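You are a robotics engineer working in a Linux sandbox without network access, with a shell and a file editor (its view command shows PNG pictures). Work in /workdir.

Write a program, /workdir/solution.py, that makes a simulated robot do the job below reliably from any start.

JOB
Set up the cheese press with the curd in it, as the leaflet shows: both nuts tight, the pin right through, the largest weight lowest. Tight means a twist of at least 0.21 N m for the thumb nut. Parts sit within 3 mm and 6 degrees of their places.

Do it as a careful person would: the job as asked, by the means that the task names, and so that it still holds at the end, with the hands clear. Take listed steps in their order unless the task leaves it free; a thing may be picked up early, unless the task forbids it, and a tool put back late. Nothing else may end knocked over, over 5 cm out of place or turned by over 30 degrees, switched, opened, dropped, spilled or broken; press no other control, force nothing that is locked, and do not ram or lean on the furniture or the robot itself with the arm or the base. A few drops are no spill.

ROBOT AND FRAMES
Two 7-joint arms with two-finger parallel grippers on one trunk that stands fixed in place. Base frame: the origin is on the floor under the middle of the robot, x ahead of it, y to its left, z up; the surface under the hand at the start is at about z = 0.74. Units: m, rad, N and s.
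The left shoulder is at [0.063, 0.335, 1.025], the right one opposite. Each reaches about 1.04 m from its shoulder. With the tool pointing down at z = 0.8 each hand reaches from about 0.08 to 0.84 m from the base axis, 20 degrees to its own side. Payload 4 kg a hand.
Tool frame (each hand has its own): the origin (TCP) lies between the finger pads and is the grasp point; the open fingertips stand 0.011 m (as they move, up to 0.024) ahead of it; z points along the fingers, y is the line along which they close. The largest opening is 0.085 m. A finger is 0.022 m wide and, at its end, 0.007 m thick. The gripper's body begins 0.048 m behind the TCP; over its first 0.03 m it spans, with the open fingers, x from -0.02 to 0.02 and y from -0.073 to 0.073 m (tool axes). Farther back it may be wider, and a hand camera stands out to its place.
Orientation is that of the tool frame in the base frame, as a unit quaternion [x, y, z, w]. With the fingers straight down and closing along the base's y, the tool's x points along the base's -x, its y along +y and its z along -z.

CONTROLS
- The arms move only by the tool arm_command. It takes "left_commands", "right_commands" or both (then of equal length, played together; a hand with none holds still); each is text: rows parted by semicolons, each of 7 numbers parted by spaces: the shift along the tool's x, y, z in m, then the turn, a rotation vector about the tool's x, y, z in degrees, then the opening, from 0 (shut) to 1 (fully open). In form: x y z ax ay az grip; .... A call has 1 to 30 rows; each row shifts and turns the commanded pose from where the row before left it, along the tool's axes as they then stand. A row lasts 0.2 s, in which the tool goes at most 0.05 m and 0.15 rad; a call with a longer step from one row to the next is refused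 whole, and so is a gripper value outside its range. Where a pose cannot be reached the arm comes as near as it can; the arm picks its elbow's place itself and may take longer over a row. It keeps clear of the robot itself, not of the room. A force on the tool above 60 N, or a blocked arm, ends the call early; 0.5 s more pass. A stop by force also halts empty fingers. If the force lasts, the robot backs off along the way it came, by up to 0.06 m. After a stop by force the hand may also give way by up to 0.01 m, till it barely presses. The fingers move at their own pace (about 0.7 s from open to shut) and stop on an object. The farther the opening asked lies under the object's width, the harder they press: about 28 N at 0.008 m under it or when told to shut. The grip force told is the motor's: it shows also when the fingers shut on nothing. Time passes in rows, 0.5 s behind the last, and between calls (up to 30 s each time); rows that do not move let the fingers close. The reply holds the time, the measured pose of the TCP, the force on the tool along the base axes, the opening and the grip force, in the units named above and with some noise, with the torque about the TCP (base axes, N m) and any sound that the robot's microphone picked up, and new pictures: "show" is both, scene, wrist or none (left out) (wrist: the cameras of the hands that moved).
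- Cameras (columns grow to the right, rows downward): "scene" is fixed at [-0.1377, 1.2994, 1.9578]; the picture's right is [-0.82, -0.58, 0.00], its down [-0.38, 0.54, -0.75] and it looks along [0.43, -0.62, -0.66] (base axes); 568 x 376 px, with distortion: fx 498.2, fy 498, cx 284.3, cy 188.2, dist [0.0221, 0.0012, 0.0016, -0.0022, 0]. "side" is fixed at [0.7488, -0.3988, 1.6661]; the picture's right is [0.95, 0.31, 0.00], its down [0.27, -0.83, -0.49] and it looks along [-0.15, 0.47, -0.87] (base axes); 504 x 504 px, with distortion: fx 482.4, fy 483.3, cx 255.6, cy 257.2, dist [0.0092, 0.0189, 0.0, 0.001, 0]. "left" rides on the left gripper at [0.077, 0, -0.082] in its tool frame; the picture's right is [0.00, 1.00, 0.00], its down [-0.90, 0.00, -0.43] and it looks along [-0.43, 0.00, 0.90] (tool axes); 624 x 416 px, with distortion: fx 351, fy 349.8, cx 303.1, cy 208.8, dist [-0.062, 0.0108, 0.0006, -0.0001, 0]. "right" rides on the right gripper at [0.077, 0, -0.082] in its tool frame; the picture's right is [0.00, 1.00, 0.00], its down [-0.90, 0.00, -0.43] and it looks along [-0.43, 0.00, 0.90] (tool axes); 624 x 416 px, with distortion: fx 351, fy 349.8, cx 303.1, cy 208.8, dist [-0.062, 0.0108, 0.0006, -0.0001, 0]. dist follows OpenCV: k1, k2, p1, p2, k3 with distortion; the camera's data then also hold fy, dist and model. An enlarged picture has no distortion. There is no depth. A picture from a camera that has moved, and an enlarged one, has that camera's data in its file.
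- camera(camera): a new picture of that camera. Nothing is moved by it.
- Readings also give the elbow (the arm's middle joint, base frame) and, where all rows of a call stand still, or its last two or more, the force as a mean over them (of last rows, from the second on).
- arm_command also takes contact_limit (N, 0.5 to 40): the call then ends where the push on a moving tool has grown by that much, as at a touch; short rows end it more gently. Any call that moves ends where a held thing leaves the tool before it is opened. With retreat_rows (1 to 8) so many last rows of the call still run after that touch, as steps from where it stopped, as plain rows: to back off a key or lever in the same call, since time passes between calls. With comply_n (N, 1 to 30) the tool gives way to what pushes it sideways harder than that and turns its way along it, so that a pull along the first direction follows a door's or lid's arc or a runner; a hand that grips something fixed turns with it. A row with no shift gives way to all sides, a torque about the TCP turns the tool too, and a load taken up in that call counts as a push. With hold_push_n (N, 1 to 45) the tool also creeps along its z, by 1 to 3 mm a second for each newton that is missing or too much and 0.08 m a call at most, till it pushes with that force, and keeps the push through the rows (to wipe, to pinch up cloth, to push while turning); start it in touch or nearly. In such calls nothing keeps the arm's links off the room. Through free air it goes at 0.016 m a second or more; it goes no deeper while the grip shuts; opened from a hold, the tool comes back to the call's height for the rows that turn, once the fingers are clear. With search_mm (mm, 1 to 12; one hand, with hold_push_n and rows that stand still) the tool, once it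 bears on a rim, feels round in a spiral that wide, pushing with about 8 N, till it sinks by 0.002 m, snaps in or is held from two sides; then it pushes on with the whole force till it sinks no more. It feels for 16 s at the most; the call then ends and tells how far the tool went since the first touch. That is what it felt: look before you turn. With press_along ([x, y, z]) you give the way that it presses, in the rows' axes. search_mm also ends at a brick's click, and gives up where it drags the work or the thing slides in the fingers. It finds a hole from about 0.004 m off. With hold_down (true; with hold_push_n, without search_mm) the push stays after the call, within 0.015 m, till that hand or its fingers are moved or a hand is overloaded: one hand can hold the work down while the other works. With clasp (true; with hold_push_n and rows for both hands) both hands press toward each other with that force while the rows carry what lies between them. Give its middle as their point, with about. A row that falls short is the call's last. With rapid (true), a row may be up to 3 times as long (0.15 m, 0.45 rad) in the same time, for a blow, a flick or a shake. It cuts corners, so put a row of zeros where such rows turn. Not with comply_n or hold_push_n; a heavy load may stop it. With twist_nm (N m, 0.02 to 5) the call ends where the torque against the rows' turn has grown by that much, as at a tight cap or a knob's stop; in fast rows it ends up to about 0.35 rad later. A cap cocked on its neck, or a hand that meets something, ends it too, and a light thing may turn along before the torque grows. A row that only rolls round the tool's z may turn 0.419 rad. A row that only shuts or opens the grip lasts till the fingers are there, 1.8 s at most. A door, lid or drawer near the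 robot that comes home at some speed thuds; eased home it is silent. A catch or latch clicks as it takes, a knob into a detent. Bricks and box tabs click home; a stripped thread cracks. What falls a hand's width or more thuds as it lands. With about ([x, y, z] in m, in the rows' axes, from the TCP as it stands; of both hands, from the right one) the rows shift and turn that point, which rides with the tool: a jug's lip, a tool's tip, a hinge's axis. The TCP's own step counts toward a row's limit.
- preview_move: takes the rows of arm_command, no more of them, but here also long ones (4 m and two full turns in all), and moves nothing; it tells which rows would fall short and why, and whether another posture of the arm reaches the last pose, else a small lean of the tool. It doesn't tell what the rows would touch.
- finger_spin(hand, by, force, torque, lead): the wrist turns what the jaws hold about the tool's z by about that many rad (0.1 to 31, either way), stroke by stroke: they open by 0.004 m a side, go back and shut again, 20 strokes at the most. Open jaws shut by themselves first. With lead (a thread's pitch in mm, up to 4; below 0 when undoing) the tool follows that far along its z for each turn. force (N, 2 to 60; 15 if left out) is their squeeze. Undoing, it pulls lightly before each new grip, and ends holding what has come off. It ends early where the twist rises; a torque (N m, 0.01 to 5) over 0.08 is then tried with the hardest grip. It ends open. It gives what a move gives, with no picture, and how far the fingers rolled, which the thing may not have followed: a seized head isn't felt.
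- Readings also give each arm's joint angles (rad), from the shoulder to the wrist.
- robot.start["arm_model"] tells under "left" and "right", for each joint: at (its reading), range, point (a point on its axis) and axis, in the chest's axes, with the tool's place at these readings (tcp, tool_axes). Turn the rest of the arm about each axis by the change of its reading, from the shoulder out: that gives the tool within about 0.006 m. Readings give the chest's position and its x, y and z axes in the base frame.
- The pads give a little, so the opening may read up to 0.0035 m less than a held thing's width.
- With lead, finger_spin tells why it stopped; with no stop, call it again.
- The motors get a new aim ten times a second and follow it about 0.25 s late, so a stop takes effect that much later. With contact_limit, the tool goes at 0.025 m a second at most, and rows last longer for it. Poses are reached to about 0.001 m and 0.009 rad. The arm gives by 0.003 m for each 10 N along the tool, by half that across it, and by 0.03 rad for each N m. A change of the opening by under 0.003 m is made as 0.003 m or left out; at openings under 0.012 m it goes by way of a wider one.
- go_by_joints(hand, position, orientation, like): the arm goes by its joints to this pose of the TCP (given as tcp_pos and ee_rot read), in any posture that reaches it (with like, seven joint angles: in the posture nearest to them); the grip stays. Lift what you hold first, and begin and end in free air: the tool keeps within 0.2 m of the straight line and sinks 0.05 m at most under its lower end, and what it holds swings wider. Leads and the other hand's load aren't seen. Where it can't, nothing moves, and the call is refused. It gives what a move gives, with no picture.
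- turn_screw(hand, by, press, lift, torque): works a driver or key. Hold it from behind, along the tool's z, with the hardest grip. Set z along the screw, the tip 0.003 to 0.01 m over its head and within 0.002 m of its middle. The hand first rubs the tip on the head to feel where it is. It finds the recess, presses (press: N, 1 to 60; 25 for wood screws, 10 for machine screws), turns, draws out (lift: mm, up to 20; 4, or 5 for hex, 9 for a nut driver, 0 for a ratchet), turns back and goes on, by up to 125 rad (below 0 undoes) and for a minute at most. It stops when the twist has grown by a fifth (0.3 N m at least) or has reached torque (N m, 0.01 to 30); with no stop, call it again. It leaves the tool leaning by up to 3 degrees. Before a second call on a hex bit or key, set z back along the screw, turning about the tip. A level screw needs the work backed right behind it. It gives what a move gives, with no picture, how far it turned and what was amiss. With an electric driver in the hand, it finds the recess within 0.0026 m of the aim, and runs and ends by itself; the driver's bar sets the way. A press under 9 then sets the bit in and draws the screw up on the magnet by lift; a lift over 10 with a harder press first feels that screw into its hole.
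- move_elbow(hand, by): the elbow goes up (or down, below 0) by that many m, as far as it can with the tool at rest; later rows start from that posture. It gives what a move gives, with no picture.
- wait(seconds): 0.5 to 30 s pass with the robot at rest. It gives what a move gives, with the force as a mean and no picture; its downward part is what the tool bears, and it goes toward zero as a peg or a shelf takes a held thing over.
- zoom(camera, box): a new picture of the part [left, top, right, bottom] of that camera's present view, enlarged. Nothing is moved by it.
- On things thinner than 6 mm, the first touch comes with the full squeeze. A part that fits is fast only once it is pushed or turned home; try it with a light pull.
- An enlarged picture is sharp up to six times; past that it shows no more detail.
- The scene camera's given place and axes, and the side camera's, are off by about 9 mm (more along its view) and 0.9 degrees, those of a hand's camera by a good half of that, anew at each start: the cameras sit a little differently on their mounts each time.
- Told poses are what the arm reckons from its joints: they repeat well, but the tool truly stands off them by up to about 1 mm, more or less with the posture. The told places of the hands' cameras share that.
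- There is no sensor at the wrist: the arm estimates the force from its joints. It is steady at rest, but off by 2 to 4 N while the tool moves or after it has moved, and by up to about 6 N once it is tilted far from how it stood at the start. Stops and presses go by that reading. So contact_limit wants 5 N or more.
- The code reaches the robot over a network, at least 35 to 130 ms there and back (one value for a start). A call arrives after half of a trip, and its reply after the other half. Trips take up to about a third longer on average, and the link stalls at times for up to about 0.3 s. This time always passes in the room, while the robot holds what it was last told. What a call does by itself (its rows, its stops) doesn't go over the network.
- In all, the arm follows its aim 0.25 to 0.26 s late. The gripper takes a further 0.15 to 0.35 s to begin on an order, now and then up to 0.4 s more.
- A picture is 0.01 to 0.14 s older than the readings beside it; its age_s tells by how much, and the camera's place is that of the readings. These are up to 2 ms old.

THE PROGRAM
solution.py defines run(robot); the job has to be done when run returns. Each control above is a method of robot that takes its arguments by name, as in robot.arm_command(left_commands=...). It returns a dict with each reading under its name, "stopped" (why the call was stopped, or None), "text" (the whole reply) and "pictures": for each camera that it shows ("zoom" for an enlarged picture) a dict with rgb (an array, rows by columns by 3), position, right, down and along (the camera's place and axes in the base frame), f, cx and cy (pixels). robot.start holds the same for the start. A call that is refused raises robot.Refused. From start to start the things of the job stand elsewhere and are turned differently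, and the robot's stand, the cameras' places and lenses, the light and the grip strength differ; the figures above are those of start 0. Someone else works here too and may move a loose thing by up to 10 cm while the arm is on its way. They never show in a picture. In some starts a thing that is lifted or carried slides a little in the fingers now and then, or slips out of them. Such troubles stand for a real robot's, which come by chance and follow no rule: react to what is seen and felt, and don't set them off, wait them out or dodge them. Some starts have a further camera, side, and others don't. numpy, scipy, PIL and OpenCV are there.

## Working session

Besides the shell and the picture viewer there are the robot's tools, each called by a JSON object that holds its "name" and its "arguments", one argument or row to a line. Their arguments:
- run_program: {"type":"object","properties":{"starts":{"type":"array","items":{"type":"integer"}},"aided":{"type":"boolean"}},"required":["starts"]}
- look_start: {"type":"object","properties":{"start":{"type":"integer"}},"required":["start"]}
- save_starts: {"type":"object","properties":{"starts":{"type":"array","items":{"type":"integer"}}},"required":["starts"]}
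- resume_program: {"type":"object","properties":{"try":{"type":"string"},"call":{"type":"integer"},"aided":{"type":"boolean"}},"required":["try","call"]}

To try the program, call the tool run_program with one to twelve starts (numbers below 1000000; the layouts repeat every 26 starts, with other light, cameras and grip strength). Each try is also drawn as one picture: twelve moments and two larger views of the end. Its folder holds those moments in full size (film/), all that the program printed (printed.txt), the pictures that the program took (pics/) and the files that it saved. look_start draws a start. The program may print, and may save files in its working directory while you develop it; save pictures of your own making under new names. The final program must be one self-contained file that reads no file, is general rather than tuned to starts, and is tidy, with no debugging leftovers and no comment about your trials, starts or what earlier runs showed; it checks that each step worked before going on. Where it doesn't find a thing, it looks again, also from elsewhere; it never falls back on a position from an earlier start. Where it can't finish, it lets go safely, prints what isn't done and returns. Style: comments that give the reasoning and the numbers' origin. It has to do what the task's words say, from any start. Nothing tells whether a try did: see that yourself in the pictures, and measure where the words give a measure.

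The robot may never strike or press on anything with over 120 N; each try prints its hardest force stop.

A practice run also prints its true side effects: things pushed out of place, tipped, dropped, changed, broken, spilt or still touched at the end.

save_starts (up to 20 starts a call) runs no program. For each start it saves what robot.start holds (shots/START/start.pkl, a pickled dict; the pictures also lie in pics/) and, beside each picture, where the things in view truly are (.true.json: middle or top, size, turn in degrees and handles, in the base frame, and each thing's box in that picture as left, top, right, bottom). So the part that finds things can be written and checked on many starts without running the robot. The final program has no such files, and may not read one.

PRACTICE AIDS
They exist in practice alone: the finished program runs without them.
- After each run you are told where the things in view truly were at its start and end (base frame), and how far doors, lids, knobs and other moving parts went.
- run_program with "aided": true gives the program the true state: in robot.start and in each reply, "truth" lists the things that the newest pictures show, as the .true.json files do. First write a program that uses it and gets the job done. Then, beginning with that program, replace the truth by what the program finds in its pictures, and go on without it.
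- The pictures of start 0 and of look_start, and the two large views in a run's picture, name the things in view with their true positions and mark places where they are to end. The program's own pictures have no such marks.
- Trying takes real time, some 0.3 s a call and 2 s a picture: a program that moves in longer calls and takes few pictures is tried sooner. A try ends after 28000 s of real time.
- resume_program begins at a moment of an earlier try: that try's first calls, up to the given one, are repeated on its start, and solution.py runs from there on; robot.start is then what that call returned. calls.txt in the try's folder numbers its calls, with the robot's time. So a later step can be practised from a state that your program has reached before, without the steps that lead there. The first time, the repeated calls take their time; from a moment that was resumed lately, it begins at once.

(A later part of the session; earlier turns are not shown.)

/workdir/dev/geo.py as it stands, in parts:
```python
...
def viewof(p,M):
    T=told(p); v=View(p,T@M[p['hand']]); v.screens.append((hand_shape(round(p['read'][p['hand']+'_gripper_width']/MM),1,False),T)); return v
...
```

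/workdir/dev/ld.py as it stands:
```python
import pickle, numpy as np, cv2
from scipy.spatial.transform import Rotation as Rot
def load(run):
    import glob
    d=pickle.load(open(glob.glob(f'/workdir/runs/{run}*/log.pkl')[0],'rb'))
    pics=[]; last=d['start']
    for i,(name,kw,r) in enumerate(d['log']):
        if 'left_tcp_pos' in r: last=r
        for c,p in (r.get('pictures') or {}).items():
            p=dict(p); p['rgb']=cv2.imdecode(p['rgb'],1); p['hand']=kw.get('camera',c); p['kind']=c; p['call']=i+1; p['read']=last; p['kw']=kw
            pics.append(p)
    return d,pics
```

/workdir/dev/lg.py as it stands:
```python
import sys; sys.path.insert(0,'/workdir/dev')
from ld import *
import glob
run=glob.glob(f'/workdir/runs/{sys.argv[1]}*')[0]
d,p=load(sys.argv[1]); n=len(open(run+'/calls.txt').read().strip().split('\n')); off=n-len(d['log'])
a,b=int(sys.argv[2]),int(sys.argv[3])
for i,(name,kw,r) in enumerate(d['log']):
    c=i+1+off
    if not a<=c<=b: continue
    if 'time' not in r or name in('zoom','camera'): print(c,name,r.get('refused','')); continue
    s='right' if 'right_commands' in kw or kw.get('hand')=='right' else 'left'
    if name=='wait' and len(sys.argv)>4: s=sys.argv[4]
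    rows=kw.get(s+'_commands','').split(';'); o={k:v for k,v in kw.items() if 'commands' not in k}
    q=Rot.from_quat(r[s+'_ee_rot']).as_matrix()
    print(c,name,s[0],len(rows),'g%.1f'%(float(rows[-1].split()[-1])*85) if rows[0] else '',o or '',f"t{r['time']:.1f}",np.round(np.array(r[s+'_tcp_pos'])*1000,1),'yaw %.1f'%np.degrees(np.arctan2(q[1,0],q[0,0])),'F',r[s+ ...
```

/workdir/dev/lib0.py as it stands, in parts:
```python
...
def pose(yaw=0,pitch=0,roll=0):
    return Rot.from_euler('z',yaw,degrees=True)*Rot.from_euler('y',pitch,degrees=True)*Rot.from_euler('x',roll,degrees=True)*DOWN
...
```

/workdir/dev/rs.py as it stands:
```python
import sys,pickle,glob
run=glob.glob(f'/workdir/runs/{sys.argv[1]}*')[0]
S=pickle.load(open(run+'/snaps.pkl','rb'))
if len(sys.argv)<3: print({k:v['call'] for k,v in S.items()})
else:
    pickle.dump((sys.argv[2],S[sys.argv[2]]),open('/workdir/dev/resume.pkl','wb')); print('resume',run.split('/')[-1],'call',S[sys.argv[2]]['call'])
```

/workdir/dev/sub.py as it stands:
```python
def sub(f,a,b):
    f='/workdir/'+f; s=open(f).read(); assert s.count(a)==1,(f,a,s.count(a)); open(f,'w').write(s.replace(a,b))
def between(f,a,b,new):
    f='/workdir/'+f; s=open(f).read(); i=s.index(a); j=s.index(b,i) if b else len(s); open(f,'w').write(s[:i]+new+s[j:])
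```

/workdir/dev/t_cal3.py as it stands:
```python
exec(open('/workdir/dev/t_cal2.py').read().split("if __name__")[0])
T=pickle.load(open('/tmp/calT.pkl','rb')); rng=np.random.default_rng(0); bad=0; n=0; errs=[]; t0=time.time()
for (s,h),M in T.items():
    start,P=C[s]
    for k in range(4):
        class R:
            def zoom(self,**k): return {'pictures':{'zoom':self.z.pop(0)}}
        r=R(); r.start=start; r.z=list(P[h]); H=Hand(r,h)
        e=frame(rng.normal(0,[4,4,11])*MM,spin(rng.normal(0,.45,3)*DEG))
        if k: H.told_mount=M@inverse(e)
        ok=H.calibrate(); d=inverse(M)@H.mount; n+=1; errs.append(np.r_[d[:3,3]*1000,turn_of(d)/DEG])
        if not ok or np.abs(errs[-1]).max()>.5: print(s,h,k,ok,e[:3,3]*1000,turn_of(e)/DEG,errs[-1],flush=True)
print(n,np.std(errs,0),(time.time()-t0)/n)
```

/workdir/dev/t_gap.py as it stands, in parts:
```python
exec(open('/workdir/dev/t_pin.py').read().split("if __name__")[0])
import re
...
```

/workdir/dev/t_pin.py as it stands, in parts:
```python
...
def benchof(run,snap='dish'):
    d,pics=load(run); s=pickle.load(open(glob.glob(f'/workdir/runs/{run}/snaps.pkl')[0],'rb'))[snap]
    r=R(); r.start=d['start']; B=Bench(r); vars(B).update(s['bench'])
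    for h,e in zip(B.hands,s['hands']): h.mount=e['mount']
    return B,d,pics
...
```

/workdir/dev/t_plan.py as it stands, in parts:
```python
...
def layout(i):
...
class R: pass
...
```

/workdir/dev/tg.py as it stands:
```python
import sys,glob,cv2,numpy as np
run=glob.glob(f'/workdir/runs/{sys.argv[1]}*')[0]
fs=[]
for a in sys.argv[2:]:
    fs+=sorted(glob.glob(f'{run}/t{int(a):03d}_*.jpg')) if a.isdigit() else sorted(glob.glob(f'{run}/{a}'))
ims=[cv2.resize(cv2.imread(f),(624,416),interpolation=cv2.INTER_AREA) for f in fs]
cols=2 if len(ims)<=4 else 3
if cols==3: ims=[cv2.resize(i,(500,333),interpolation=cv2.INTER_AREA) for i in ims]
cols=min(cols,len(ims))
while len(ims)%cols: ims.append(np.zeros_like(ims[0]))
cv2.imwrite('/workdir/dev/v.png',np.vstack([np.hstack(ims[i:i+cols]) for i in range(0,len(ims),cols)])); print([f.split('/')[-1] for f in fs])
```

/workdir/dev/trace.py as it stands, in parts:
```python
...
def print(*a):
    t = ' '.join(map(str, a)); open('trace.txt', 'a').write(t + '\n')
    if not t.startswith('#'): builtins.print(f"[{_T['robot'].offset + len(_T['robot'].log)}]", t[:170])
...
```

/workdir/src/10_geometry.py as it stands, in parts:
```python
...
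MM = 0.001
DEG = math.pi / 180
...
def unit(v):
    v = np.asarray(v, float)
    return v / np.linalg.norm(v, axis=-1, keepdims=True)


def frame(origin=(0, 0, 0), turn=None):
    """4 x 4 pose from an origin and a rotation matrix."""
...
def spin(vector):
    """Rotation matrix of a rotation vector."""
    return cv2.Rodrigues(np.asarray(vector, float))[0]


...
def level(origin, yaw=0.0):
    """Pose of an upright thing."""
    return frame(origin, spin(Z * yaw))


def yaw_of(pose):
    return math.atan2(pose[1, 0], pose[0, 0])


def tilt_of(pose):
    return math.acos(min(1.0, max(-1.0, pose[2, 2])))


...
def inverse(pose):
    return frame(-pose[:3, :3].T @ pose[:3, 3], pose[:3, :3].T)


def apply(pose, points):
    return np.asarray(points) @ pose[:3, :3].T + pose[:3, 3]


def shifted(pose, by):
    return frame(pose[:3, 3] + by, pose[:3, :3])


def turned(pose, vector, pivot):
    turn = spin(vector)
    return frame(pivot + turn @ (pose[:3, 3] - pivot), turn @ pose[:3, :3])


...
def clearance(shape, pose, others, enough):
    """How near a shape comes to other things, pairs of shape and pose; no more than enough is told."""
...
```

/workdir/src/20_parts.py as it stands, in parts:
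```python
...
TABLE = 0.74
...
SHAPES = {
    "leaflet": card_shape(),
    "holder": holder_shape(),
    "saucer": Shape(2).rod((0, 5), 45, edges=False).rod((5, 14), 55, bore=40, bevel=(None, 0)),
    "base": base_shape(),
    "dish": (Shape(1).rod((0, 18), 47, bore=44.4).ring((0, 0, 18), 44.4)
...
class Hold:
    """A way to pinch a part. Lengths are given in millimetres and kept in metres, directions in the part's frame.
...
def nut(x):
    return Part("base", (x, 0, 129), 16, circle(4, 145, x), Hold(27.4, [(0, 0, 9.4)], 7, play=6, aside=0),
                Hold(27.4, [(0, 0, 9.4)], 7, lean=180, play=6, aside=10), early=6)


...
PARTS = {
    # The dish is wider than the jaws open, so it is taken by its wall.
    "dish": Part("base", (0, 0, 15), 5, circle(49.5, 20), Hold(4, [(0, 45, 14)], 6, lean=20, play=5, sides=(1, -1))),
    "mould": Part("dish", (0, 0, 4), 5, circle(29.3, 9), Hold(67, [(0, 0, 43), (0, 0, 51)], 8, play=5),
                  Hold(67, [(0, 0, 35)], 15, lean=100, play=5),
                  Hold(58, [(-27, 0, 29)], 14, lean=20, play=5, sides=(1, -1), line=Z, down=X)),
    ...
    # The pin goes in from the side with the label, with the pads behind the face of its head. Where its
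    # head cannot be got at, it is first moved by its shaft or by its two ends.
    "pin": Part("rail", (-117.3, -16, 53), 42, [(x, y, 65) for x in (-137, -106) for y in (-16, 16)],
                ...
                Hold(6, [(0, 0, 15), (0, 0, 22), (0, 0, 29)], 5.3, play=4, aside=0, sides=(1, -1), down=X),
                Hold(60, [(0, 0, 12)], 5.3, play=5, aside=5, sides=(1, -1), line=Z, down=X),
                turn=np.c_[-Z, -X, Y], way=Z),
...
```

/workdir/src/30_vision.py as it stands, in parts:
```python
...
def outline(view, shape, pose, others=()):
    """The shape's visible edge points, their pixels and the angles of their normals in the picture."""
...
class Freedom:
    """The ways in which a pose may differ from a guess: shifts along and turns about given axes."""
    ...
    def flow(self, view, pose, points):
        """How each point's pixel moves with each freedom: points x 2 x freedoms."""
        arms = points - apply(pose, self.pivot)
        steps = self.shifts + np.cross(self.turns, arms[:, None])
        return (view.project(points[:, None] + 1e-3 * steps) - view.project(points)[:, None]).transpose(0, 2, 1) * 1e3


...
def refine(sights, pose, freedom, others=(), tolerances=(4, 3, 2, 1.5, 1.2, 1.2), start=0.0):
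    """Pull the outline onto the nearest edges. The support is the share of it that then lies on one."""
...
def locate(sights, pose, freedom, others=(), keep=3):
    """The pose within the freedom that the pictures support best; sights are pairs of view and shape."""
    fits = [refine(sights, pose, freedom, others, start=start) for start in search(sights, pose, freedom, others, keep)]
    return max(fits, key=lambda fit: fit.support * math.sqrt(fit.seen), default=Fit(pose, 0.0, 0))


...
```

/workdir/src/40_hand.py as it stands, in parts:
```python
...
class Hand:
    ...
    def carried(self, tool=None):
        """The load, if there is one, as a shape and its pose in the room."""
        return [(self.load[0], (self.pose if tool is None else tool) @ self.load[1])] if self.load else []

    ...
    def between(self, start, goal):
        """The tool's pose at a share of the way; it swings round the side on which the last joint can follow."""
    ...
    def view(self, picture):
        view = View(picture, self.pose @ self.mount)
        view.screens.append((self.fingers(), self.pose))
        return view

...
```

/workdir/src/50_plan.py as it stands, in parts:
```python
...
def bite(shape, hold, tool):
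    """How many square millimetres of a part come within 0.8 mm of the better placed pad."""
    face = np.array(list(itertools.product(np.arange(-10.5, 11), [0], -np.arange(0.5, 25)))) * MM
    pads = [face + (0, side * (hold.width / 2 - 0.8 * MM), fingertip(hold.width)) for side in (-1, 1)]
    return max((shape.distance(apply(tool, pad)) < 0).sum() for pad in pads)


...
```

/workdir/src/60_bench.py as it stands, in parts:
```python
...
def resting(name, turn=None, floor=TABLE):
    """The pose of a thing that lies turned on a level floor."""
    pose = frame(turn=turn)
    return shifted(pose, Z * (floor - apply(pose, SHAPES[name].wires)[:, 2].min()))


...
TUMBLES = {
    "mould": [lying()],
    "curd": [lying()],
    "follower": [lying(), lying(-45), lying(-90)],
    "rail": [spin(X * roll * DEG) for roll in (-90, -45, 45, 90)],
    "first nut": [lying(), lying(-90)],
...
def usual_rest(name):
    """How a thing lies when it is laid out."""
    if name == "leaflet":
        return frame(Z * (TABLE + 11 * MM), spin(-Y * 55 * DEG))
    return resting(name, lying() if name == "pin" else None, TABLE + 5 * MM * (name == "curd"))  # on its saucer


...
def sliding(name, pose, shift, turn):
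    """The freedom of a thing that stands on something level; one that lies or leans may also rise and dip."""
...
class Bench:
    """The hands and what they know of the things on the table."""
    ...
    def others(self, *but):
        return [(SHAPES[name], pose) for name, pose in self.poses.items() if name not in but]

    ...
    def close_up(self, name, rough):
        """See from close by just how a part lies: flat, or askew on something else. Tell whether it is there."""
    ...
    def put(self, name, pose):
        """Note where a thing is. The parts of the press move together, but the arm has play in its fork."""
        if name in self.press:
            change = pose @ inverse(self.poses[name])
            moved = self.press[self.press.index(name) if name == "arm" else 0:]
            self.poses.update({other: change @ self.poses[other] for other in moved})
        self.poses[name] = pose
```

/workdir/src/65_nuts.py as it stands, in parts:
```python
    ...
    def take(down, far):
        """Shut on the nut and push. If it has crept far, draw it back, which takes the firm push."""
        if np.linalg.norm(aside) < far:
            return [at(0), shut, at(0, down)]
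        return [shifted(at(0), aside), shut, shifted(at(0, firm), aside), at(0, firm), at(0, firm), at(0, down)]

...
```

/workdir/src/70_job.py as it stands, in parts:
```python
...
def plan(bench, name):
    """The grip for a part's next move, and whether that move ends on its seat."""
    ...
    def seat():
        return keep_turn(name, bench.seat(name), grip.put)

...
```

```bash
cd /workdir; python - <<'P'
exec(open('dev/sub.py').read())
between('src/40_hand.py','''        rough, fine = Freedom([12''','''        self.mount = inverse(fit.pose)''','''        rough, fine = Freedom([12 * right, 12 * down, 5 * along]), Freedom(np.eye(3) * 2 * MM, np.eye(3) * 0.02)

        def best(guesses):
            fits = (refine(sights, guess, fine, (), (8, 6, 4, 3, 2, 2, 1.5, 1, 1)) for guess in guesses)
            return max(fits, key=lambda fit: fit.support * fit.seen)

        fit = best(locate(sights, frame(depth * along), rough).pose for depth in range(-28, 29, 7))
        # The pads tell a roll about the view least well, so that is tried both ways.
        fit = best(turned(fit.pose, unit(along) * roll * DEG, fit.pose[:3, 3]) for roll in (0, -0.5, 0.5))
''')
P
cat >> dev/t_cal3.py <<'E'
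E
sed -i 's/print(s,h,k,ok,/print(s,h,k,ok,/' dev/t_cal3.py; python dev/t_cal3.py
```

```text
22 right 0 True [-1.54  0.63  0.59] [ 0.5  -0.14 -1.34] [ 0.71 -0.09 -0.25 -0.17 -0.16  0.43]
22 right 1 True [-3.04  0.73 -4.85] [ 0.35  0.46 -0.07] [ 0.71 -0.09 -0.25 -0.17 -0.16  0.43]
22 right 2 True [-5.96  5.54 11.91] [-0.13  0.95 -0.16] [ 0.71 -0.09 -0.25 -0.17 -0.16  0.43]
22 right 3 True [-4.55 -0.62 11.86] [-0.42  0.88 -0.4 ] [ 0.71 -0.09 -0.25 -0.17 -0.16  0.43]
164 [0.13 0.04 0.04 0.04 0.04 0.07] 1.056235168038345
```

```bash
cd /workdir; cat > dev/t_feed.py <<'E'
exec(open('/workdir/dev/t_plan.py').read().split("if __name__")[0])
def trace(*a): pass
for i in map(int,sys.argv[1:]):
    r=R(); r.start=pickle.load(open(f'/workdir/shots/{i}/start.pkl','rb')); B=Bench(r); B.poses=W=layout(i)
    b=W['base']; W['leaflet']=frame([b[0,3]+0.19,b[1,3],0.751],spin(-Y*55*DEG))
    B.table=Delaunay(np.vstack([apply(pose, shape.wires)[:, :2] for shape, pose in B.others()]))
    for n in list(PARTS)[:9]: W[n]=B.seat(n)
    n='pin'
    for k in range(3):
        g,direct=plan(B,n)
        if direct: break
        W[n]=g.put
    del W[n]; h=g.hand; h.width=.015; h.load=(SHAPES[n],g.held); o=f'{i} yaw {yaw_of(b)/DEG:.0f}'
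    for back in (46,14):
        h.pose=g.put@frame(-back*MM*Z)@inverse(g.held); v=h.view(h.lens)
        pts,px,an=outline(v,SHAPES['base'],b,[*B.others('base'),*h.carried()])
        F=sliding('base',b,MM,DEG); S=np.einsum('nk,nkf->nf',np.c_[np.cos(an),np.sin(an)],F.flow(v,b,pts))
        cov=np.linalg.inv(S.T@S/8+1e-3*np.eye(3)); arm=g.put[:3,3]-apply(b,F.pivot); J=np.array([[1,0,-arm[1]*17.45],[0,1,arm[0]*17.45]])
        o+=f'  back {back}: {len(pts)} pts, sd at pin {np.sqrt(np.diag(J@cov@J.T))*0.4} mm'
    print(o,flush=True)
E
export OMP_NUM_THREADS=1; (python dev/t_feed.py $(seq 0 12) > /tmp/f1.txt 2>&1 &); python dev/t_feed.py $(seq 13 25) > /tmp/f2.txt 2>&1; sleep 15; cat /tmp/f1.txt /tmp/f2.txt
```

```text
Traceback (most recent call last):
  File "/workdir/dev/t_feed.py", line 10, in <module>
    g,direct=plan(B,n)
             ~~~~^^^^^
  File "/workdir/src/70_job.py", line 61, in plan
    raise Trouble(f"neither hand can get at the {name}")
Trouble: neither hand can get at the pin
13 yaw -89  back 46: 153 pts, sd at pin [0.13 0.18] mm  back 14: 56 pts, sd at pin [0.63 0.29] mm
Traceback (most recent call last):
  File "/workdir/dev/t_feed.py", line 10, in <module>
    g,direct=plan(B,n)
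             ~~~~^^^^^
  File "/workdir/src/70_job.py", line 61, in plan
    raise Trouble(f"neither hand can get at the {name}")
Trouble: neither hand can get at the pin
```

```bash
cd /workdir; grep -n FAIL /tmp/p_old.txt /tmp/p_new.txt | sed 's/dis.*arm/.../' | cut -c1-150; cut -c1-3 /tmp/p_new.txt | paste - <(grep -o "pin .* lar" /tmp/p_new.txt)
```

```text
/tmp/p_old.txt:1: 0 ... L-8 0.6 pin FAIL lar R30 5.8 mid L30 4.5 sma L30 4.5 28s
/tmp/p_old.txt:15:14 ... L0 0.0 pin FAIL lar R8 0.3 mid L8 0.3 sma R8 0.3 26s
/tmp/p_new.txt:1: 0 ... L-8 0.6 pin FAIL lar R30 5.8 mid L30 4.5 sma L30 4.5 32s
/tmp/p_new.txt:15:14 ... L0 0.0 pin FAIL lar R8 0.3 mid L8 0.3 sma R8 0.3 30s
 0 	pin FAIL lar
 1 	pin R23 3.6 lar
 2 	pin R-8 0.6> pin L0 0.6 lar
 3 	pin R0 0.3> pin L0 0.8 lar
 4 	pin L15 3.4 lar
 5 	pin R23 2.4> pin L0 0.9 lar
 6 	pin L15 2.6 lar
 7 	pin R0 2.1> pin R23 3.4 lar
 8 	pin R0 0.2> pin L0 0.6 lar
 9 	pin L8 0.7 lar
10 	pin R15 4.6> pin L0 0.5 lar
11 	pin R8 0.7 lar
12 	pin R0 0.8> pin L0 0.8 lar
13 	pin R38 9.7> pin L0 0.6 lar
14 	pin FAIL lar
15 	pin L0 2.6> pin L0 0.4 lar
16 	pin R0 0.5 lar
17 	pin R30 5.2> pin L0 0.8 lar
18 	pin R0 0.7 lar
19 	pin R8 0.6> pin L0 0.9 lar
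20 	pin L30 5.0 lar
21 	pin R0 0.6> pin L0 0.7 lar
22 	pin R15 3.9> pin L0 0.9 lar
23 	pin R8 2.1> pin L0 0.4 lar
24 	pin R30 5.7 lar
25 	pin R0 3.2> pin L0 0.9 lar
```

```bash
cd /workdir; cat > dev/t_feed2.py <<'E'
exec(open('/workdir/dev/t_pin.py').read().split("if __name__")[0])
for run in sys.argv[1:]:
    try: B,d,pics=benchof(run,'pin')
    except Exception as e: print(run,'no',repr(e)[:40]); continue
    S=pickle.load(open(f'/workdir/runs/{run}/snaps.pkl','rb'))['pin']; M={h.side:h.mount for h in B.hands}; W=B.poses; n='pin'; b=W['base']
    ps=[p for p in pics if p['call']>S['call']][:3]
    if n not in W or len(ps)<3: print(run,'no pin'); continue
    B.around=lambda *a: [viewof(p,M) for p in ps]
    ok=B.close_up(n,W[n]); o=f'{run} yaw {yaw_of(b)/DEG:.0f} {ok} z {(W[n][2,3]-TABLE)*1000:.1f} tilt {tilt_of(W[n])/DEG:.0f} roll {math.asin(W[n][2,1])/DEG:.0f}'
    try:
        for k in range(3):
            g,direct=plan(B,n); o+=f' [{g.hand.side[0]} h{PARTS[n].holds.index(g.hold)} {g.cost:.1f} bite {bite(SHAPES[n],g.hold,inverse(g.held))}]'
            if direct: break
            W[n]=g.put
    except Trouble: print(o,'FAIL',flush=True); continue
    del W[n]; h=g.hand; h.width=.015; h.load=(SHAPES[n],g.held)
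    for back in (46,14):
        h.pose=g.put@frame(-back*MM*Z)@inverse(g.held); v=h.view(h.lens)
        pts,px,an=outline(v,SHAPES['base'],b,[*B.others('base'),*h.carried()])
        F=sliding('base',b,MM,DEG); S=np.einsum('nk,nkf->nf',np.c_[np.cos(an),np.sin(an)],F.flow(v,b,pts))
        cov=np.linalg.inv(S.T@S/8+1e-3*np.eye(3)); arm=g.put[:3,3]-apply(b,F.pivot); J=np.array([[1,0,-arm[1]*17.45],[0,1,arm[0]*17.45]])
        o+=f'  {len(pts)} pts {np.sqrt(np.diag(J@cov@J.T))*0.4}'
    print(o,flush=True)
E
L=$(ls -d runs/03[2-9]_* runs/04[0-39]_* | xargs -n1 basename); echo $L
export OMP_NUM_THREADS=1; (timeout 560 python dev/t_feed2.py $(echo "$L" | sed -n '1~2p') > /tmp/f1.txt 2>&1 &); timeout 560 python dev/t_feed2.py $(echo "$L" | sed -n '2~2p') > /tmp/f2.txt 2>&1; sleep 10; sort /tmp/f1.txt /tmp/f2.txt
```

```text
032_start0 032_start10 032_start13 032_start14 032_start17 032_start22 032_start24 032_start25 032_start4 032_start5 033_start10 033_start14 033_start25 033_start4 034_start14 035_start10 035_start14 036_start14 036_start4 037_start17 037_start22 037_start3 037_start7 038_start17 038_start22 038_start3 038_start7 039_start17 040_start7 041_start1 041_start8 042_start3 043_start20 043_start26 043_start34 043_start39 049_start33 049_start46 049_start50
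032_start0 no KeyError('pin')
032_start10 no KeyError('pin')
032_start13 no KeyError('pin')
032_start14 no KeyError('pin')
032_start17 no KeyError('pin')
032_start22 no KeyError('pin')
032_start24 no KeyError('pin')
032_start25 no KeyError('pin')
032_start4 no KeyError('pin')
032_start5 no KeyError('pin')
033_start10 no KeyError('pin')
033_start14 no KeyError('pin')
033_start25 yaw -87 True z 8.1 tilt 89 roll 0 [r h1 3.1 bite 80] [l h0 0.9 bite 77]  154 pts [0.13 0.17]  45 pts [0.96 0.47]
033_start4 yaw -85 True z 20.6 tilt 90 roll -0 [l h0 3.2 bite 46]  215 pts [0.12 0.12]  317 pts [0.09 0.14]
034_start14 no IndexError('list index out of range')
035_start10 yaw -87 True z 8.2 tilt 88 roll 0 [r h2 4.4 bite 130] [l h0 0.5 bite 77]  158 pts [0.13 0.18]  66 pts [0.52 0.26]
035_start14 yaw -94 True z 8.5 tilt 90 roll -0 [r h0 4.3 bite 91] [l h0 0.6 bite 77]  157 pts [0.13 0.15]  94 pts [0.43 0.14]
036_start14 yaw -94 True z 7.9 tilt 90 roll -0 [r h0 4.5 bite 91] [l h0 0.6 bite 77]  157 pts [0.13 0.15]  94 pts [0.43 0.14]
036_start4 no KeyError('pin')
037_start17 no KeyError('pin')
037_start22 no KeyError('pin')
037_start3 no KeyError('pin')
037_start7 no KeyError('pin')
038_start17 no KeyError('pin')
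038_start22 no KeyError('pin')
038_start3 no pin
038_start7 no KeyError('pin')
039_start17 no KeyError('pin')
040_start7 no KeyError('pin')
041_start1 no IndexError('list index out of range')
041_start8 no IndexError('list index out of range')
042_start3 no KeyError('pin')
043_start20 yaw -87 True z 7.9 tilt 88 roll 0 [r h0 0.0 bite 90] [l h0 0.5 bite 77]  160 pts [0.13 0.14]  89 pts [0.45 0.15]
043_start26 yaw -67 True z 7.3 tilt 92 roll 0 [r h1 3.6 bite 67] [l h0 1.2 bite 77]  154 pts [0.14 0.14]  88 pts [0.4  0.25]
043_start34 yaw -92 True z 8.3 tilt 90 roll 0 [r h0 0.2 bite 90] [l h0 0.6 bite 77]  153 pts [0.14 0.19]  80 pts [0.29 0.17]
043_start39 yaw -90 True z 7.4 tilt 89 roll 0 [r h2 9.8 bite 105] [l h0 0.6 bite 77]  161 pts [0.13 0.15]  138 pts [0.21 0.14]
049_start33 yaw 90 True z 8.1 tilt 90 roll 0 [r h1 2.1 bite 88] [r h0 3.4 bite 57]  343 pts [0.12 0.2 ]  417 pts [0.1  0.13]
049_start46 yaw -85 True z 8.6 tilt 89 roll 0 [r h0 0.0 bite 90] [l h0 0.5 bite 77]  150 pts [0.13 0.18]  50 pts [0.57 0.37]
049_start50 no IndexError('list index out of range')
```

```bash
cd /workdir; grep -v "joints" runs/049_start33/trace.txt | awk -F'[# ]' '$2>=592 || ($2>=440 && $2<=453) || ($2>=520 && $2<=533) || $1!=""' | grep -v "survey pin: 0.[0-4]" | cut -c1-160 | tail -70; python dev/lg.py 049_start33 592 602 | cut -c1-170; python dev/tg.py 049_start33 't*_621_*' 't*_676_*' 't*_674_*' 't*_672_*' 't*_594_*'
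```

```text
#645 survey pin: 0.71 1057 [641.0 106.5 747.9] yaw -4 tilt 90
#645 survey pin: 0.71 1057 [641.0 106.5 747.9] yaw -3 tilt 90
#645 survey pin: 0.71 1057 [641.0 106.5 747.9] yaw -3 tilt 90
#645 survey pin: 0.71 1057 [641.0 106.5 747.9] yaw -6 tilt 90
#645 survey pin: 0.71 1057 [641.0 106.5 747.9] yaw -3 tilt 90
#645 measure pin: 0.71 1057 [-0.1 -0.2 0.9] [-1.1 -0.0 -0.1] z 7.9 tilt 90.0
#645 measure pin: 0.71 1057 [-0.1 -0.2 0.9] [-1.1 -0.0 -0.1] z 7.9 tilt 90.0
#645 measure pin: 0.71 1057 [-0.1 -0.2 0.9] [-1.1 -0.0 -0.1] z 7.9 tilt 90.0
neither hand can get at the pin; looking again
#651 measure base: 0.83 1578 [0.4 0.3 0.0] [0.0 0.0 -0.0] z 0.0 tilt 0.0
#657 survey pin: 0.59 1060 [641.5 106.6 748.3] yaw 85 tilt 90
#663 survey pin: 0.71 1055 [641.1 106.4 747.6] yaw 86 tilt 89
#663 survey pin: 0.71 1054 [641.1 106.4 747.6] yaw 78 tilt 89
#663 survey pin: 0.71 1054 [641.1 106.4 747.5] yaw 75 tilt 89
#663 survey pin: 0.71 1054 [641.1 106.4 747.6] yaw 100 tilt 89
#663 survey pin: 0.71 1053 [641.1 106.4 747.6] yaw 58 tilt 89
#663 survey pin: 0.71 1053 [641.2 106.4 747.5] yaw 60 tilt 89
#663 survey pin: 0.71 1053 [641.1 106.4 747.6] yaw 52 tilt 89
#663 survey pin: 0.71 1053 [641.2 106.4 747.5] yaw 60 tilt 89
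#663 survey pin: 0.71 1053 [641.1 106.4 747.6] yaw 51 tilt 89
#663 measure pin: 0.71 1054 [-0.7 -0.2 -0.6] [0.9 -0.3 1.8] z 7.5 tilt 89.1
#663 measure pin: 0.71 1054 [-0.7 -0.2 -0.6] [0.9 -0.3 1.8] z 7.5 tilt 89.1
#663 measure pin: 0.71 1054 [-0.7 -0.2 -0.6] [0.9 -0.3 1.8] z 7.5 tilt 89.1
#669 survey pin: 0.72 1054 [641.1 106.6 748.2] yaw 87 tilt 89
#669 survey pin: 0.71 1054 [641.1 106.6 748.2] yaw 81 tilt 89
#669 survey pin: 0.71 1054 [641.1 106.6 748.2] yaw 77 tilt 89
#669 survey pin: 0.72 1056 [641.1 106.6 748.2] yaw 103 tilt 89
#669 survey pin: 0.72 1054 [641.1 106.6 748.2] yaw 86 tilt 89
#669 survey pin: 0.72 1054 [641.1 106.6 748.2] yaw 86 tilt 89
#669 survey pin: 0.72 1054 [641.1 106.6 748.2] yaw 86 tilt 89
#669 survey pin: 0.72 1054 [641.1 106.6 748.2] yaw 86 tilt 89
#669 survey pin: 0.72 1054 [641.1 106.6 748.2] yaw 86 tilt 89
#669 measure pin: 0.72 1056 [-0.1 0.2 0.6] [-0.2 0.4 -0.0] z 8.2 tilt 89.4
#669 measure pin: 0.72 1056 [-0.1 0.2 0.6] [-0.2 0.4 -0.0] z 8.2 tilt 89.4
#669 measure pin: 0.72 1056 [-0.1 0.2 0.6] [-0.2 0.4 -0.0] z 8.2 tilt 89.4
#669 plan pin: right relay cost 13.8 lean 46 take [582.9 37.9 57.2] put [485.9 48.5 97.0]
#673 measure pin: 0.88 332 [-0.4 0.4 -0.8] [-0.2 0.0 -0.0] z 7.4 tilt 89.6
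#675 measure pin: 0.75 665 [0.1 -0.0 -0.2] [-0.1 0.0 -0.1] z 7.2 tilt 89.7
#676 at pin: t 1549 off [-0.1 0.1 -0.3] [0.1 -0.1 0.2] F [0.9 -4.0 2.4] w 69.9 sq 0 
#677 shut pin: t 1550 off [-2.6 5.0 2.7] [0.6 -0.2 0.7] F [-2.5 -0.2 5.2] w 48.8 sq 3 
the fingers did not close on the pin; looking again
#686 measure base: 0.82 1586 [0.0 -0.6 0.0] [0.0 0.0 -0.0] z 0.0 tilt 0.0
#692 survey pin: 0.56 948 [643.7 118.1 748.6] yaw 111 tilt 89
#698 survey pin: 0.67 1036 [643.1 117.8 748.3] yaw 83 tilt 90
#698 survey pin: 0.67 1036 [643.0 117.8 748.4] yaw 116 tilt 90
#698 survey pin: 0.67 1032 [643.1 117.9 748.2] yaw 90 tilt 89
#698 survey pin: 0.67 1033 [643.1 117.8 748.4] yaw 43 tilt 90
#698 survey pin: 0.66 1026 [643.1 117.8 748.4] yaw 4 tilt 90
#698 survey pin: 0.67 1026 [643.1 117.8 748.4] yaw 5 tilt 90
#698 survey pin: 0.67 1026 [643.1 117.8 748.4] yaw 5 tilt 90
#698 survey pin: 0.67 1026 [643.1 117.8 748.3] yaw 22 tilt 90
#698 survey pin: 0.67 1026 [643.1 117.8 748.4] yaw 5 tilt 90
#698 measure pin: 0.67 1032 [-0.9 -0.2 -0.3] [0.4 -0.4 2.0] z 8.2 tilt 88.7
#698 measure pin: 0.67 1032 [-0.9 -0.2 -0.3] [0.4 -0.4 2.0] z 8.2 tilt 88.7
#698 measure pin: 0.67 1032 [-0.9 -0.2 -0.3] [0.4 -0.4 2.0] z 8.2 tilt 88.7
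#704 survey pin: 0.66 1023 [643.1 118.1 747.4] yaw -100 tilt 90
#704 survey pin: 0.68 1026 [643.1 117.9 747.5] yaw 72 tilt 89
#704 survey pin: 0.68 1026 [643.1 118.0 747.5] yaw 73 tilt 89
#704 survey pin: 0.68 1028 [643.1 117.9 747.5] yaw 94 tilt 89
#704 survey pin: 0.68 1026 [643.1 117.9 747.5] yaw 60 tilt 89
#704 survey pin: 0.68 1026 [643.1 117.9 747.5] yaw 53 tilt 89
#704 survey pin: 0.68 1026 [643.1 117.9 747.5] yaw 58 tilt 89
#704 survey pin: 0.68 1026 [643.1 117.9 747.5] yaw 56 tilt 89
#704 survey pin: 0.68 1026 [643.1 117.9 747.5] yaw 60 tilt 89
#704 measure pin: 0.68 1026 [0.0 0.0 -0.8] [-0.7 -0.2 -0.1] z 7.5 tilt 89.3
#704 measure pin: 0.68 1026 [0.0 0.0 -0.8] [-0.7 -0.2 -0.1] z 7.5 tilt 89.3
#704 measure pin: 0.68 1026 [0.0 0.0 -0.8] [-0.7 -0.2 -0.1] z 7.5 tilt 89.3
neither hand can get at the pin; looking again
#710 measure base: 0.81 1581 [0.2 -0.1 0.0] [0.0 0.0 -0.1] z 0.0 tilt 0.0
GAVE UP the pin could not be put in
592 arm_command r 3 g3.0  t1228.4 [789.8 -98.3 931.4] yaw -1.6 F [0.4, -3.8, 0.2] T [0.52, 0.11, 0.18] w14.8 43.7  
593 arm_command r 17 g3.0  t1232.5 [555.2  85.9 802.4] yaw 37.1 F [0.1, -2.9, 0.5] T [0.46, 0.15, -0.04] w3.3 0.1 stopped in row 15 (right hand): the held thing left the 
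594 arm_command r 1 g27.0  t1233.7 [555.3  85.8 802.3] yaw 37.1 F [0.3, -3.1, 0.6] T [0.48, 0.17, -0.03] w27.4 0.0  
595 arm_command r 1 g27.0  t1234.5 [555.3  85.7 802.3] yaw 37.1 F [0.4, -3.1, 0.5] T [0.48, 0.17, -0.02] w27.4 0.0  
596 arm_command r 5 g27.0  t1236.1 [555.4  86.4 848. ] yaw 37.1 F [1.5, -2.8, 1.1] T [0.39, 0.32, -0.01] w27.4 0.0  
597 arm_command r 23 g27.0  t1241.3 [ 439.9 -540.3 1054.8] yaw -22.8 F [0.0, -1.7, 1.3] T [0.24, 0.06, -0.07] w27.4 0.1  
598 arm_command l 22 g28.0  t1246.3 [ 635.5  -78.7 1018.8] yaw -0.3 F [0.2, -0.8, -1.3] T [0.06, 0.11, -0.21] w28.1 0.0  
599 zoom 
600 arm_command l 7 g28.0  t1248.5 [ 584.4   18.5 1013.4] yaw -0.2 F [1.7, -0.6, -2.3] T [-0.12, 0.08, -0.14] w28.1 0.1  
601 zoom 
602 arm_command l 7 g28.0  t1250.6 [ 658.8  116.1 1021.7] yaw -0.3 F [0.2, -0.2, -0.7] T [-0.05, 0.17, -0.21] w28.1 0.1  
['t181_621_measure_pin.jpg', 't182_621_measure_pin.jpg', 't183_621_measure_pin.jpg']
```

View /workdir/dev/v.png

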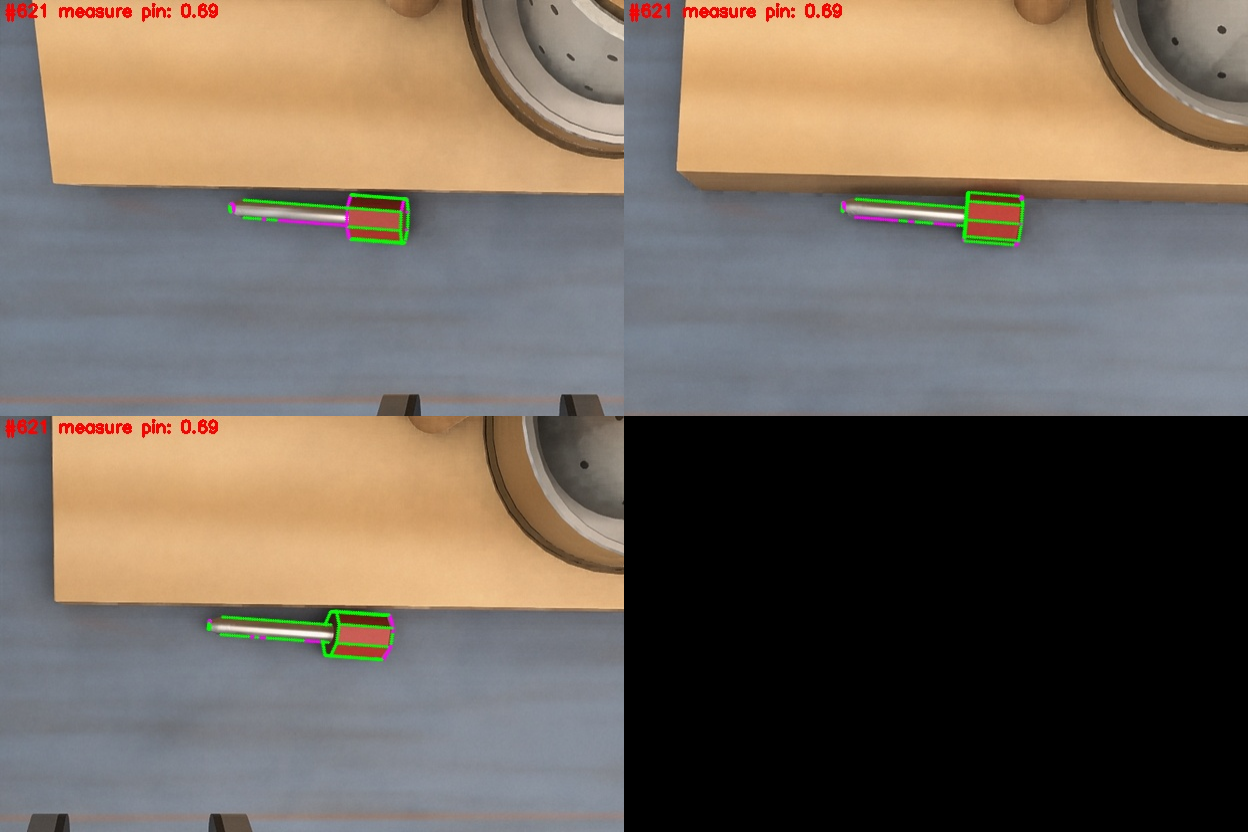

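```bash
cd /workdir; for r in runs/0[2-4]*; do if grep -q "def sabot\|sabotage" $r/solution.py 2>/dev/null; then s=SAB; else s=nat; fi; n=$(wc -l < $r/calls.txt); echo "$r $s $n $(grep -c 'lost what' $r/printed.txt) $(grep -h 'looking again\|stuck' $r/printed.txt | sed 's/; looking again//; s/\[[0-9]*\] //' | cut -c1-45 | sort | uniq -c | tr -s ' ' | tr '\n' ';' | cut -c1-230)"; done
```

```text
runs/020_start2 nat 26 0 
runs/020_start4 nat 39 0 
runs/021_start19 nat 179 0 
runs/022_start19 nat 195 0 
runs/023_start19 nat 81 0 
runs/024_start19 nat 155 0 
runs/024_start2 nat 128 0 
runs/025_start19 nat 191 0 
runs/026_start19 nat 238 0 
runs/027_start19 nat 181 0 
runs/028_start19 nat 291 0 
runs/029_start19 nat 372 0  1 TROUBLE the arm stuck 14 mm short of its seat;
runs/030_start19 nat 372 0 
runs/031_start19 nat 492 0 
runs/032_start0 nat 42 0 
runs/032_start10 nat 29 0 
runs/032_start13 nat 29 0 
runs/032_start14 nat 42 0 
runs/032_start17 nat 42 0 
runs/032_start22 nat 29 0 
runs/032_start24 nat 29 0 
runs/032_start25 nat 29 0 
runs/032_start4 nat 42 0 
runs/032_start5 nat 42 0 
runs/033_start10 nat 150 0 
runs/033_start14 nat 449 0  1 the rail stuck 29 mm short of its seat;
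runs/033_start25 nat 497 0 
runs/033_start4 nat 484 0  2 the arm stuck 4 mm short of its seat;
runs/034_start14 nat 397 0 
runs/035_start10 nat 644 1  1 the left hand lost what it held; 1 the plunger stuck 37 mm short of its seat; 1 the plunger stuck 38 mm short of its seat; 1 the second nut is nowhere to be seen; 1 turning the second nut was stopped: stopped i;
runs/035_start14 nat 481 0 
runs/036_start14 nat 1015 9  7 the large weight is nowhere to be seen; 9 the left hand lost what it held;
runs/036_start4 nat 531 5  3 neither hand can get at the rail; 2 the follower is nowhere to be seen; 1 the left hand did not get through: stopped in; 5 the left hand lost what it held; 3 the rail is nowhere to be seen;
runs/037_start17 nat 445 4  2 it found no way there; nothing moved; 5 the fingers did not close on the first nut; 4 the left hand lost what it held;
runs/037_start22 nat 486 4  4 the left hand lost what it held; 1 the mould is not where it was; 6 the rail is nowhere to be seen;
runs/037_start3 nat 229 1  7 neither hand can get at the follower; 1 the left hand lost what it held;
runs/037_start7 nat 291 3  7 neither hand can get at the follower; 3 the left hand lost what it held;
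runs/038_start17 nat 452 2  2 the left hand lost what it held; 7 the mould is nowhere to be seen;
runs/038_start22 nat 753 4  1 neither hand can get at the second nut; 1 the curd did not come up: stopped in row 2 (l; 1 the dish is not seen between the fingers; 1 the dish is not where it was; 4 the left hand lost what it held; 6 the second nut is nowhere
runs/038_start3 nat 868 4  3 the base is not where it was; 1 the first nut is not on its stud; 1 the left hand lost what it held; 1 the rail stuck 29 mm short of its seat; 1 the rail stuck 31 mm short of its seat; 3 the right hand lost what it held;
runs/038_start7 nat 504 2  2 neither hand can get at the second nut; 5 the fingers did not close on the second nut; 2 the left hand lost what it held;
runs/039_start17 nat 138 0 
runs/040_start7 nat 517 0  3 the fingers did not close on the second nut; 1 the left hand did not get through: it fell sh; 1 the second nut stuck 8 mm short of its seat;
runs/041_start1 nat 490 0  1 the dish is not where it was;
runs/041_start8 nat 639 2  1 the fingers did not close on the arm; 1 the first nut is not on its stud; 1 the first nut is not where it was; 2 the left hand lost what it held;
runs/042_start3 nat 571 0 
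runs/043_start20 nat 980 0  1 neither hand can get at the pin; 1 the base is not where it was; 1 the first nut is not on its stud; 1 the first nut stuck 8 mm short of its seat; 2 the pin is not where it was; 4 the pin is nowhere to be seen; 1 the pin stands
runs/043_start26 nat 505 0 
runs/043_start34 nat 569 1  1 the dish is not where it was; 1 the first nut stuck 8 mm short of its seat; 1 the left hand lost what it held;
runs/043_start39 nat 523 0  1 the first nut is not where it was;
runs/044_start20 nat 663 0 
runs/045_start20 nat 781 0  1 the arm has moved in its fork;
runs/046_start20 nat 800 0  1 no; 1 the arm has moved in its fork; 2 the pin stuck short of its seat;
runs/047_start20 nat 1088 1  1 the left hand lost what it held; 1 the pin is not where it was; 6 the pin is nowhere to be seen;
runs/048_start20 nat 912 1  6 the fingers did not close on the pin; 1 the left hand lost what it held;
runs/049_start33 nat 710 0  3 neither hand can get at the pin; 1 the fingers did not close on the pin; 2 the pin does not go in; 1 the pin is not where it was; 8 the pin stuck short of its seat;
runs/049_start46 nat 542 0  1 the dish is not where it was; 1 the second nut stuck short of its seat;
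runs/049_start50 nat 6 0 
```

```bash
cd /workdir; python - <<'P'
exec(open('dev/sub.py').read())
sub('src/20_parts.py','''Hold(60, [(0, 0, 12)], 5.3, play=5, aside=5, sides=(1, -1), line=Z, down=X),''','''Hold(60, [(0, y, 12) for y in (0, -6, 6)], 5.3, play=5, aside=5, sides=(1, -1), line=Z, down=X),''')
sub('src/20_parts.py','''    # head cannot be got at, it is first moved by its shaft or by its two ends.''','''    # head cannot be got at, it is first moved by its shaft or by its two ends, off centre beside a wall.''')
sub('src/20_parts.py','''                Hold(27.4, [(0, 0, 9.4)], 7, lean=180, play=6, aside=10), early=6)''','''                Hold(27.4, [(0, 0, 9.4)], 7, lean=180, play=6, aside=10),
                Hold(14, [(0, 0, 7)], 6, lean=20, play=6, sides=(1, -1), line=Z, down=X), early=6)''')
P
cat dev/t_tumble.py | head -40
cat > dev/t_wall.py <<'E'
exec(open('/workdir/dev/t_pin.py').read().split("if __name__")[0])
import time
rng=np.random.default_rng(int(sys.argv[1]))
runs=['049_start33','049_start46','043_start26','043_start34','043_start39','035_start14','033_start4','033_start25']
for k in range(int(sys.argv[2])):
    run=rng.choice(runs); n=rng.choice(sys.argv[3].split(',')); B,d,pics=benchof(run,n); W=B.poses; b=W['base']; W.pop(n,None)
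    turns=[usual_rest(n)[:3,:3],*TUMBLES.get(n,[])[:1 if n!='pin' else 0]]; ti=rng.integers(len(turns)); turn=turns[ti]
    near=np.sign((inverse(b)[:3,:3]@-X)[1]); sh=SHAPES[n]
    for _ in range(50):
        yaw=rng.choice([0,math.pi])+rng.normal(0,.08)
        P=level((rng.uniform(-.15,.19),0,0),yaw)@resting(n,turn,0); P=shifted(P,-Y*(apply(P,sh.wires)[:,1]*near).min()*near+near*Y*rng.uniform(.0602,.062)); P=b@P
        if clearance(sh,P,B.others(),.001)>=0: break
    W[n]=P; o=f'{run} {n} way {ti} x {apply(inverse(b),P[:3,3])[0]*1000:.0f}'; t0=time.time()
    try:
        for k in range(4):
            g,direct=plan(B,n); T=g.take@inverse(g.held); o+=f' [{g.hand.side[0]} h{PARTS[n].holds.index(g.hold)} lean {math.acos(min(1,-T[2,2]))/DEG:.0f} {g.cost:.1f}]'
            if direct: break
            W[n]=g.put
    except Trouble: o+=' FAIL'
    print(o,'%.0fs'%(time.time()-t0),flush=True)
E
export OMP_NUM_THREADS=1; (timeout 400 python dev/t_wall.py 1 10 pin > /tmp/f1.txt 2>&1 &); timeout 400 python dev/t_wall.py 2 24 "first nut,second nut,plunger,follower,large weight,small weight,curd,mould" > /tmp/f2.txt 2>&1; sleep 10; cat /tmp/f1.txt /tmp/f2.txt
```

```text
exec(open('/workdir/dev/t_pin.py').read().split("if __name__")[0])
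import time,copy
run=sys.argv[1]; rng=np.random.default_rng(int(sys.argv[2]))
for n in (sys.argv[3:] or PARTS):
    if n=='second nut': continue
    B,d,pics=benchof(run,n); home=B.poses[n]
    for turn in TUMBLES.get(n,[]):
      for rep in range(2):
        while True:
            P=level([*(home[:2,3]+rng.uniform(-.12,.12,2)),0],rng.uniform(0,6.28))@resting(n,turn)
            if clearance(SHAPES[n],P,B.others(n),.005)>=.005 and (B.table.find_simplex(apply(P,SHAPES[n].wires)[:,:2])>=0).all(): break
        B.poses[n]=P; o=f'{n} tilt {tilt_of(P)/DEG:.0f} at {P[:2,3]} gap {clearance(SHAPES[n],P,B.others(n),.06)*1000:.0f}:'; t0=time.time()
        for k in range(5):
            try: g,direct=plan(B,n)
            except Trouble as e: o+=' FAIL'; break
            o+=f' [{g.hand.side[0]} hold{PARTS[n].holds.index(g.hold)} {g.cost:.0f} -> tilt {tilt_of(g.put)/DEG:.0f}{" SEAT" if direct else ""}]'
            B.poses[n]=g.put
            if direct: break
        print(o,'%.0fs'%(time.time()-t0),flush=True)
043_start34 pin way 0 x -101 [l h2 lean 38 10.8] [l h0 lean 0 0.5] 12s
049_start46 pin way 0 x 131 [r h2 lean 45 12.6] [l h0 lean 0 0.6] 11s
035_start14 pin way 0 x 106 [r h2 lean 0 4.7] [l h0 lean 0 0.7] 9s
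033_start4 pin way 0 x -47 [l h2 lean 0 5.6] [l h0 lean 0 0.6] 11s
033_start25 pin way 0 x -81 [l h2 lean 0 5.9] [l h0 lean 0 0.6] 11s
049_start33 pin way 0 x 15 [r h2 lean 0 4.2] [r h0 lean 23 3.6] 10s
033_start4 plunger way 0 x -119 [l h0 lean 8 0.3] 0s
033_start4 small weight way 0 x -57 [r h0 lean 23 3.4] 1s
049_start46 plunger way 1 x 78 FAIL 18s
049_start46 second nut way 1 x -17 [l h2 lean 0 5.9] [r h0 lean 52 13.9] 6s
033_start25 plunger way 0 x 114 [l h0 lean 0 0.0] 0s
043_start39 mould way 1 x -130 [l h0 lean 52 14.3] [l h0 lean 15 2.4] 2s
033_start25 mould way 1 x 182 [r h0 lean 52 14.3] [l h0 lean 0 0.5] 2s
033_start4 mould way 0 x 130 [l h0 lean 0 0.5] 1s
043_start39 curd way 0 x 186 [l h0 lean 15 1.1] 0s
033_start4 mould way 0 x 74 [l h0 lean 0 0.5] 1s
043_start34 second nut way 0 x 170 [l h0 lean 15 1.3] 0s
035_start14 curd way 0 x -142 [l h0 lean 0 0.0] 0s
043_start26 mould way 1 x 62 [l h1 lean 0 1.8] [l h0 lean 52 14.3] [l h0 lean 8 0.8] 9s
033_start25 large weight way 0 x -76 [r h0 lean 8 0.6] 0s
043_start34 second nut way 1 x -118 FAIL 9s
033_start25 curd way 1 x 130 FAIL 11s
043_start34 follower way 1 x 91 FAIL 9s
049_start33 first nut way 0 x -82 [r h0 lean 23 4.6] 1s
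033_start4 small weight way 0 x 76 [r h0 lean 8 5.8] 1s
043_start26 large weight way 0 x -135 [l h0 lean 30 4.5] 0s
043_start26 plunger way 1 x 153 FAIL 15s
049_start33 follower way 0 x 26 [r h0 lean 15 2.4] 0s
033_start25 plunger way 0 x 167 [l h0 lean 0 0.0] 0s
033_start25 first nut way 1 x 44 FAIL 12s
```

```bash
cd /workdir; python dev/rs.py 049_start33; python dev/rs.py 049_start33 "pin++++"; dev/b
```

```text
{'dish': 25, 'mould': 48, 'curd': 69, 'follower': 91, 'rail': 109, 'first nut': 132, 'second nut': 249, 'plunger': 356, 'arm': 374, 'pin': 403, 'pin+': 423, 'pin++': 441, 'pin+++': 521, 'pin++++': 603, 'pin+++++': 627, 'pin++++++': 651, 'pin+++++++': 686}
resume 049_start33 call 603
2040 solution.py
```

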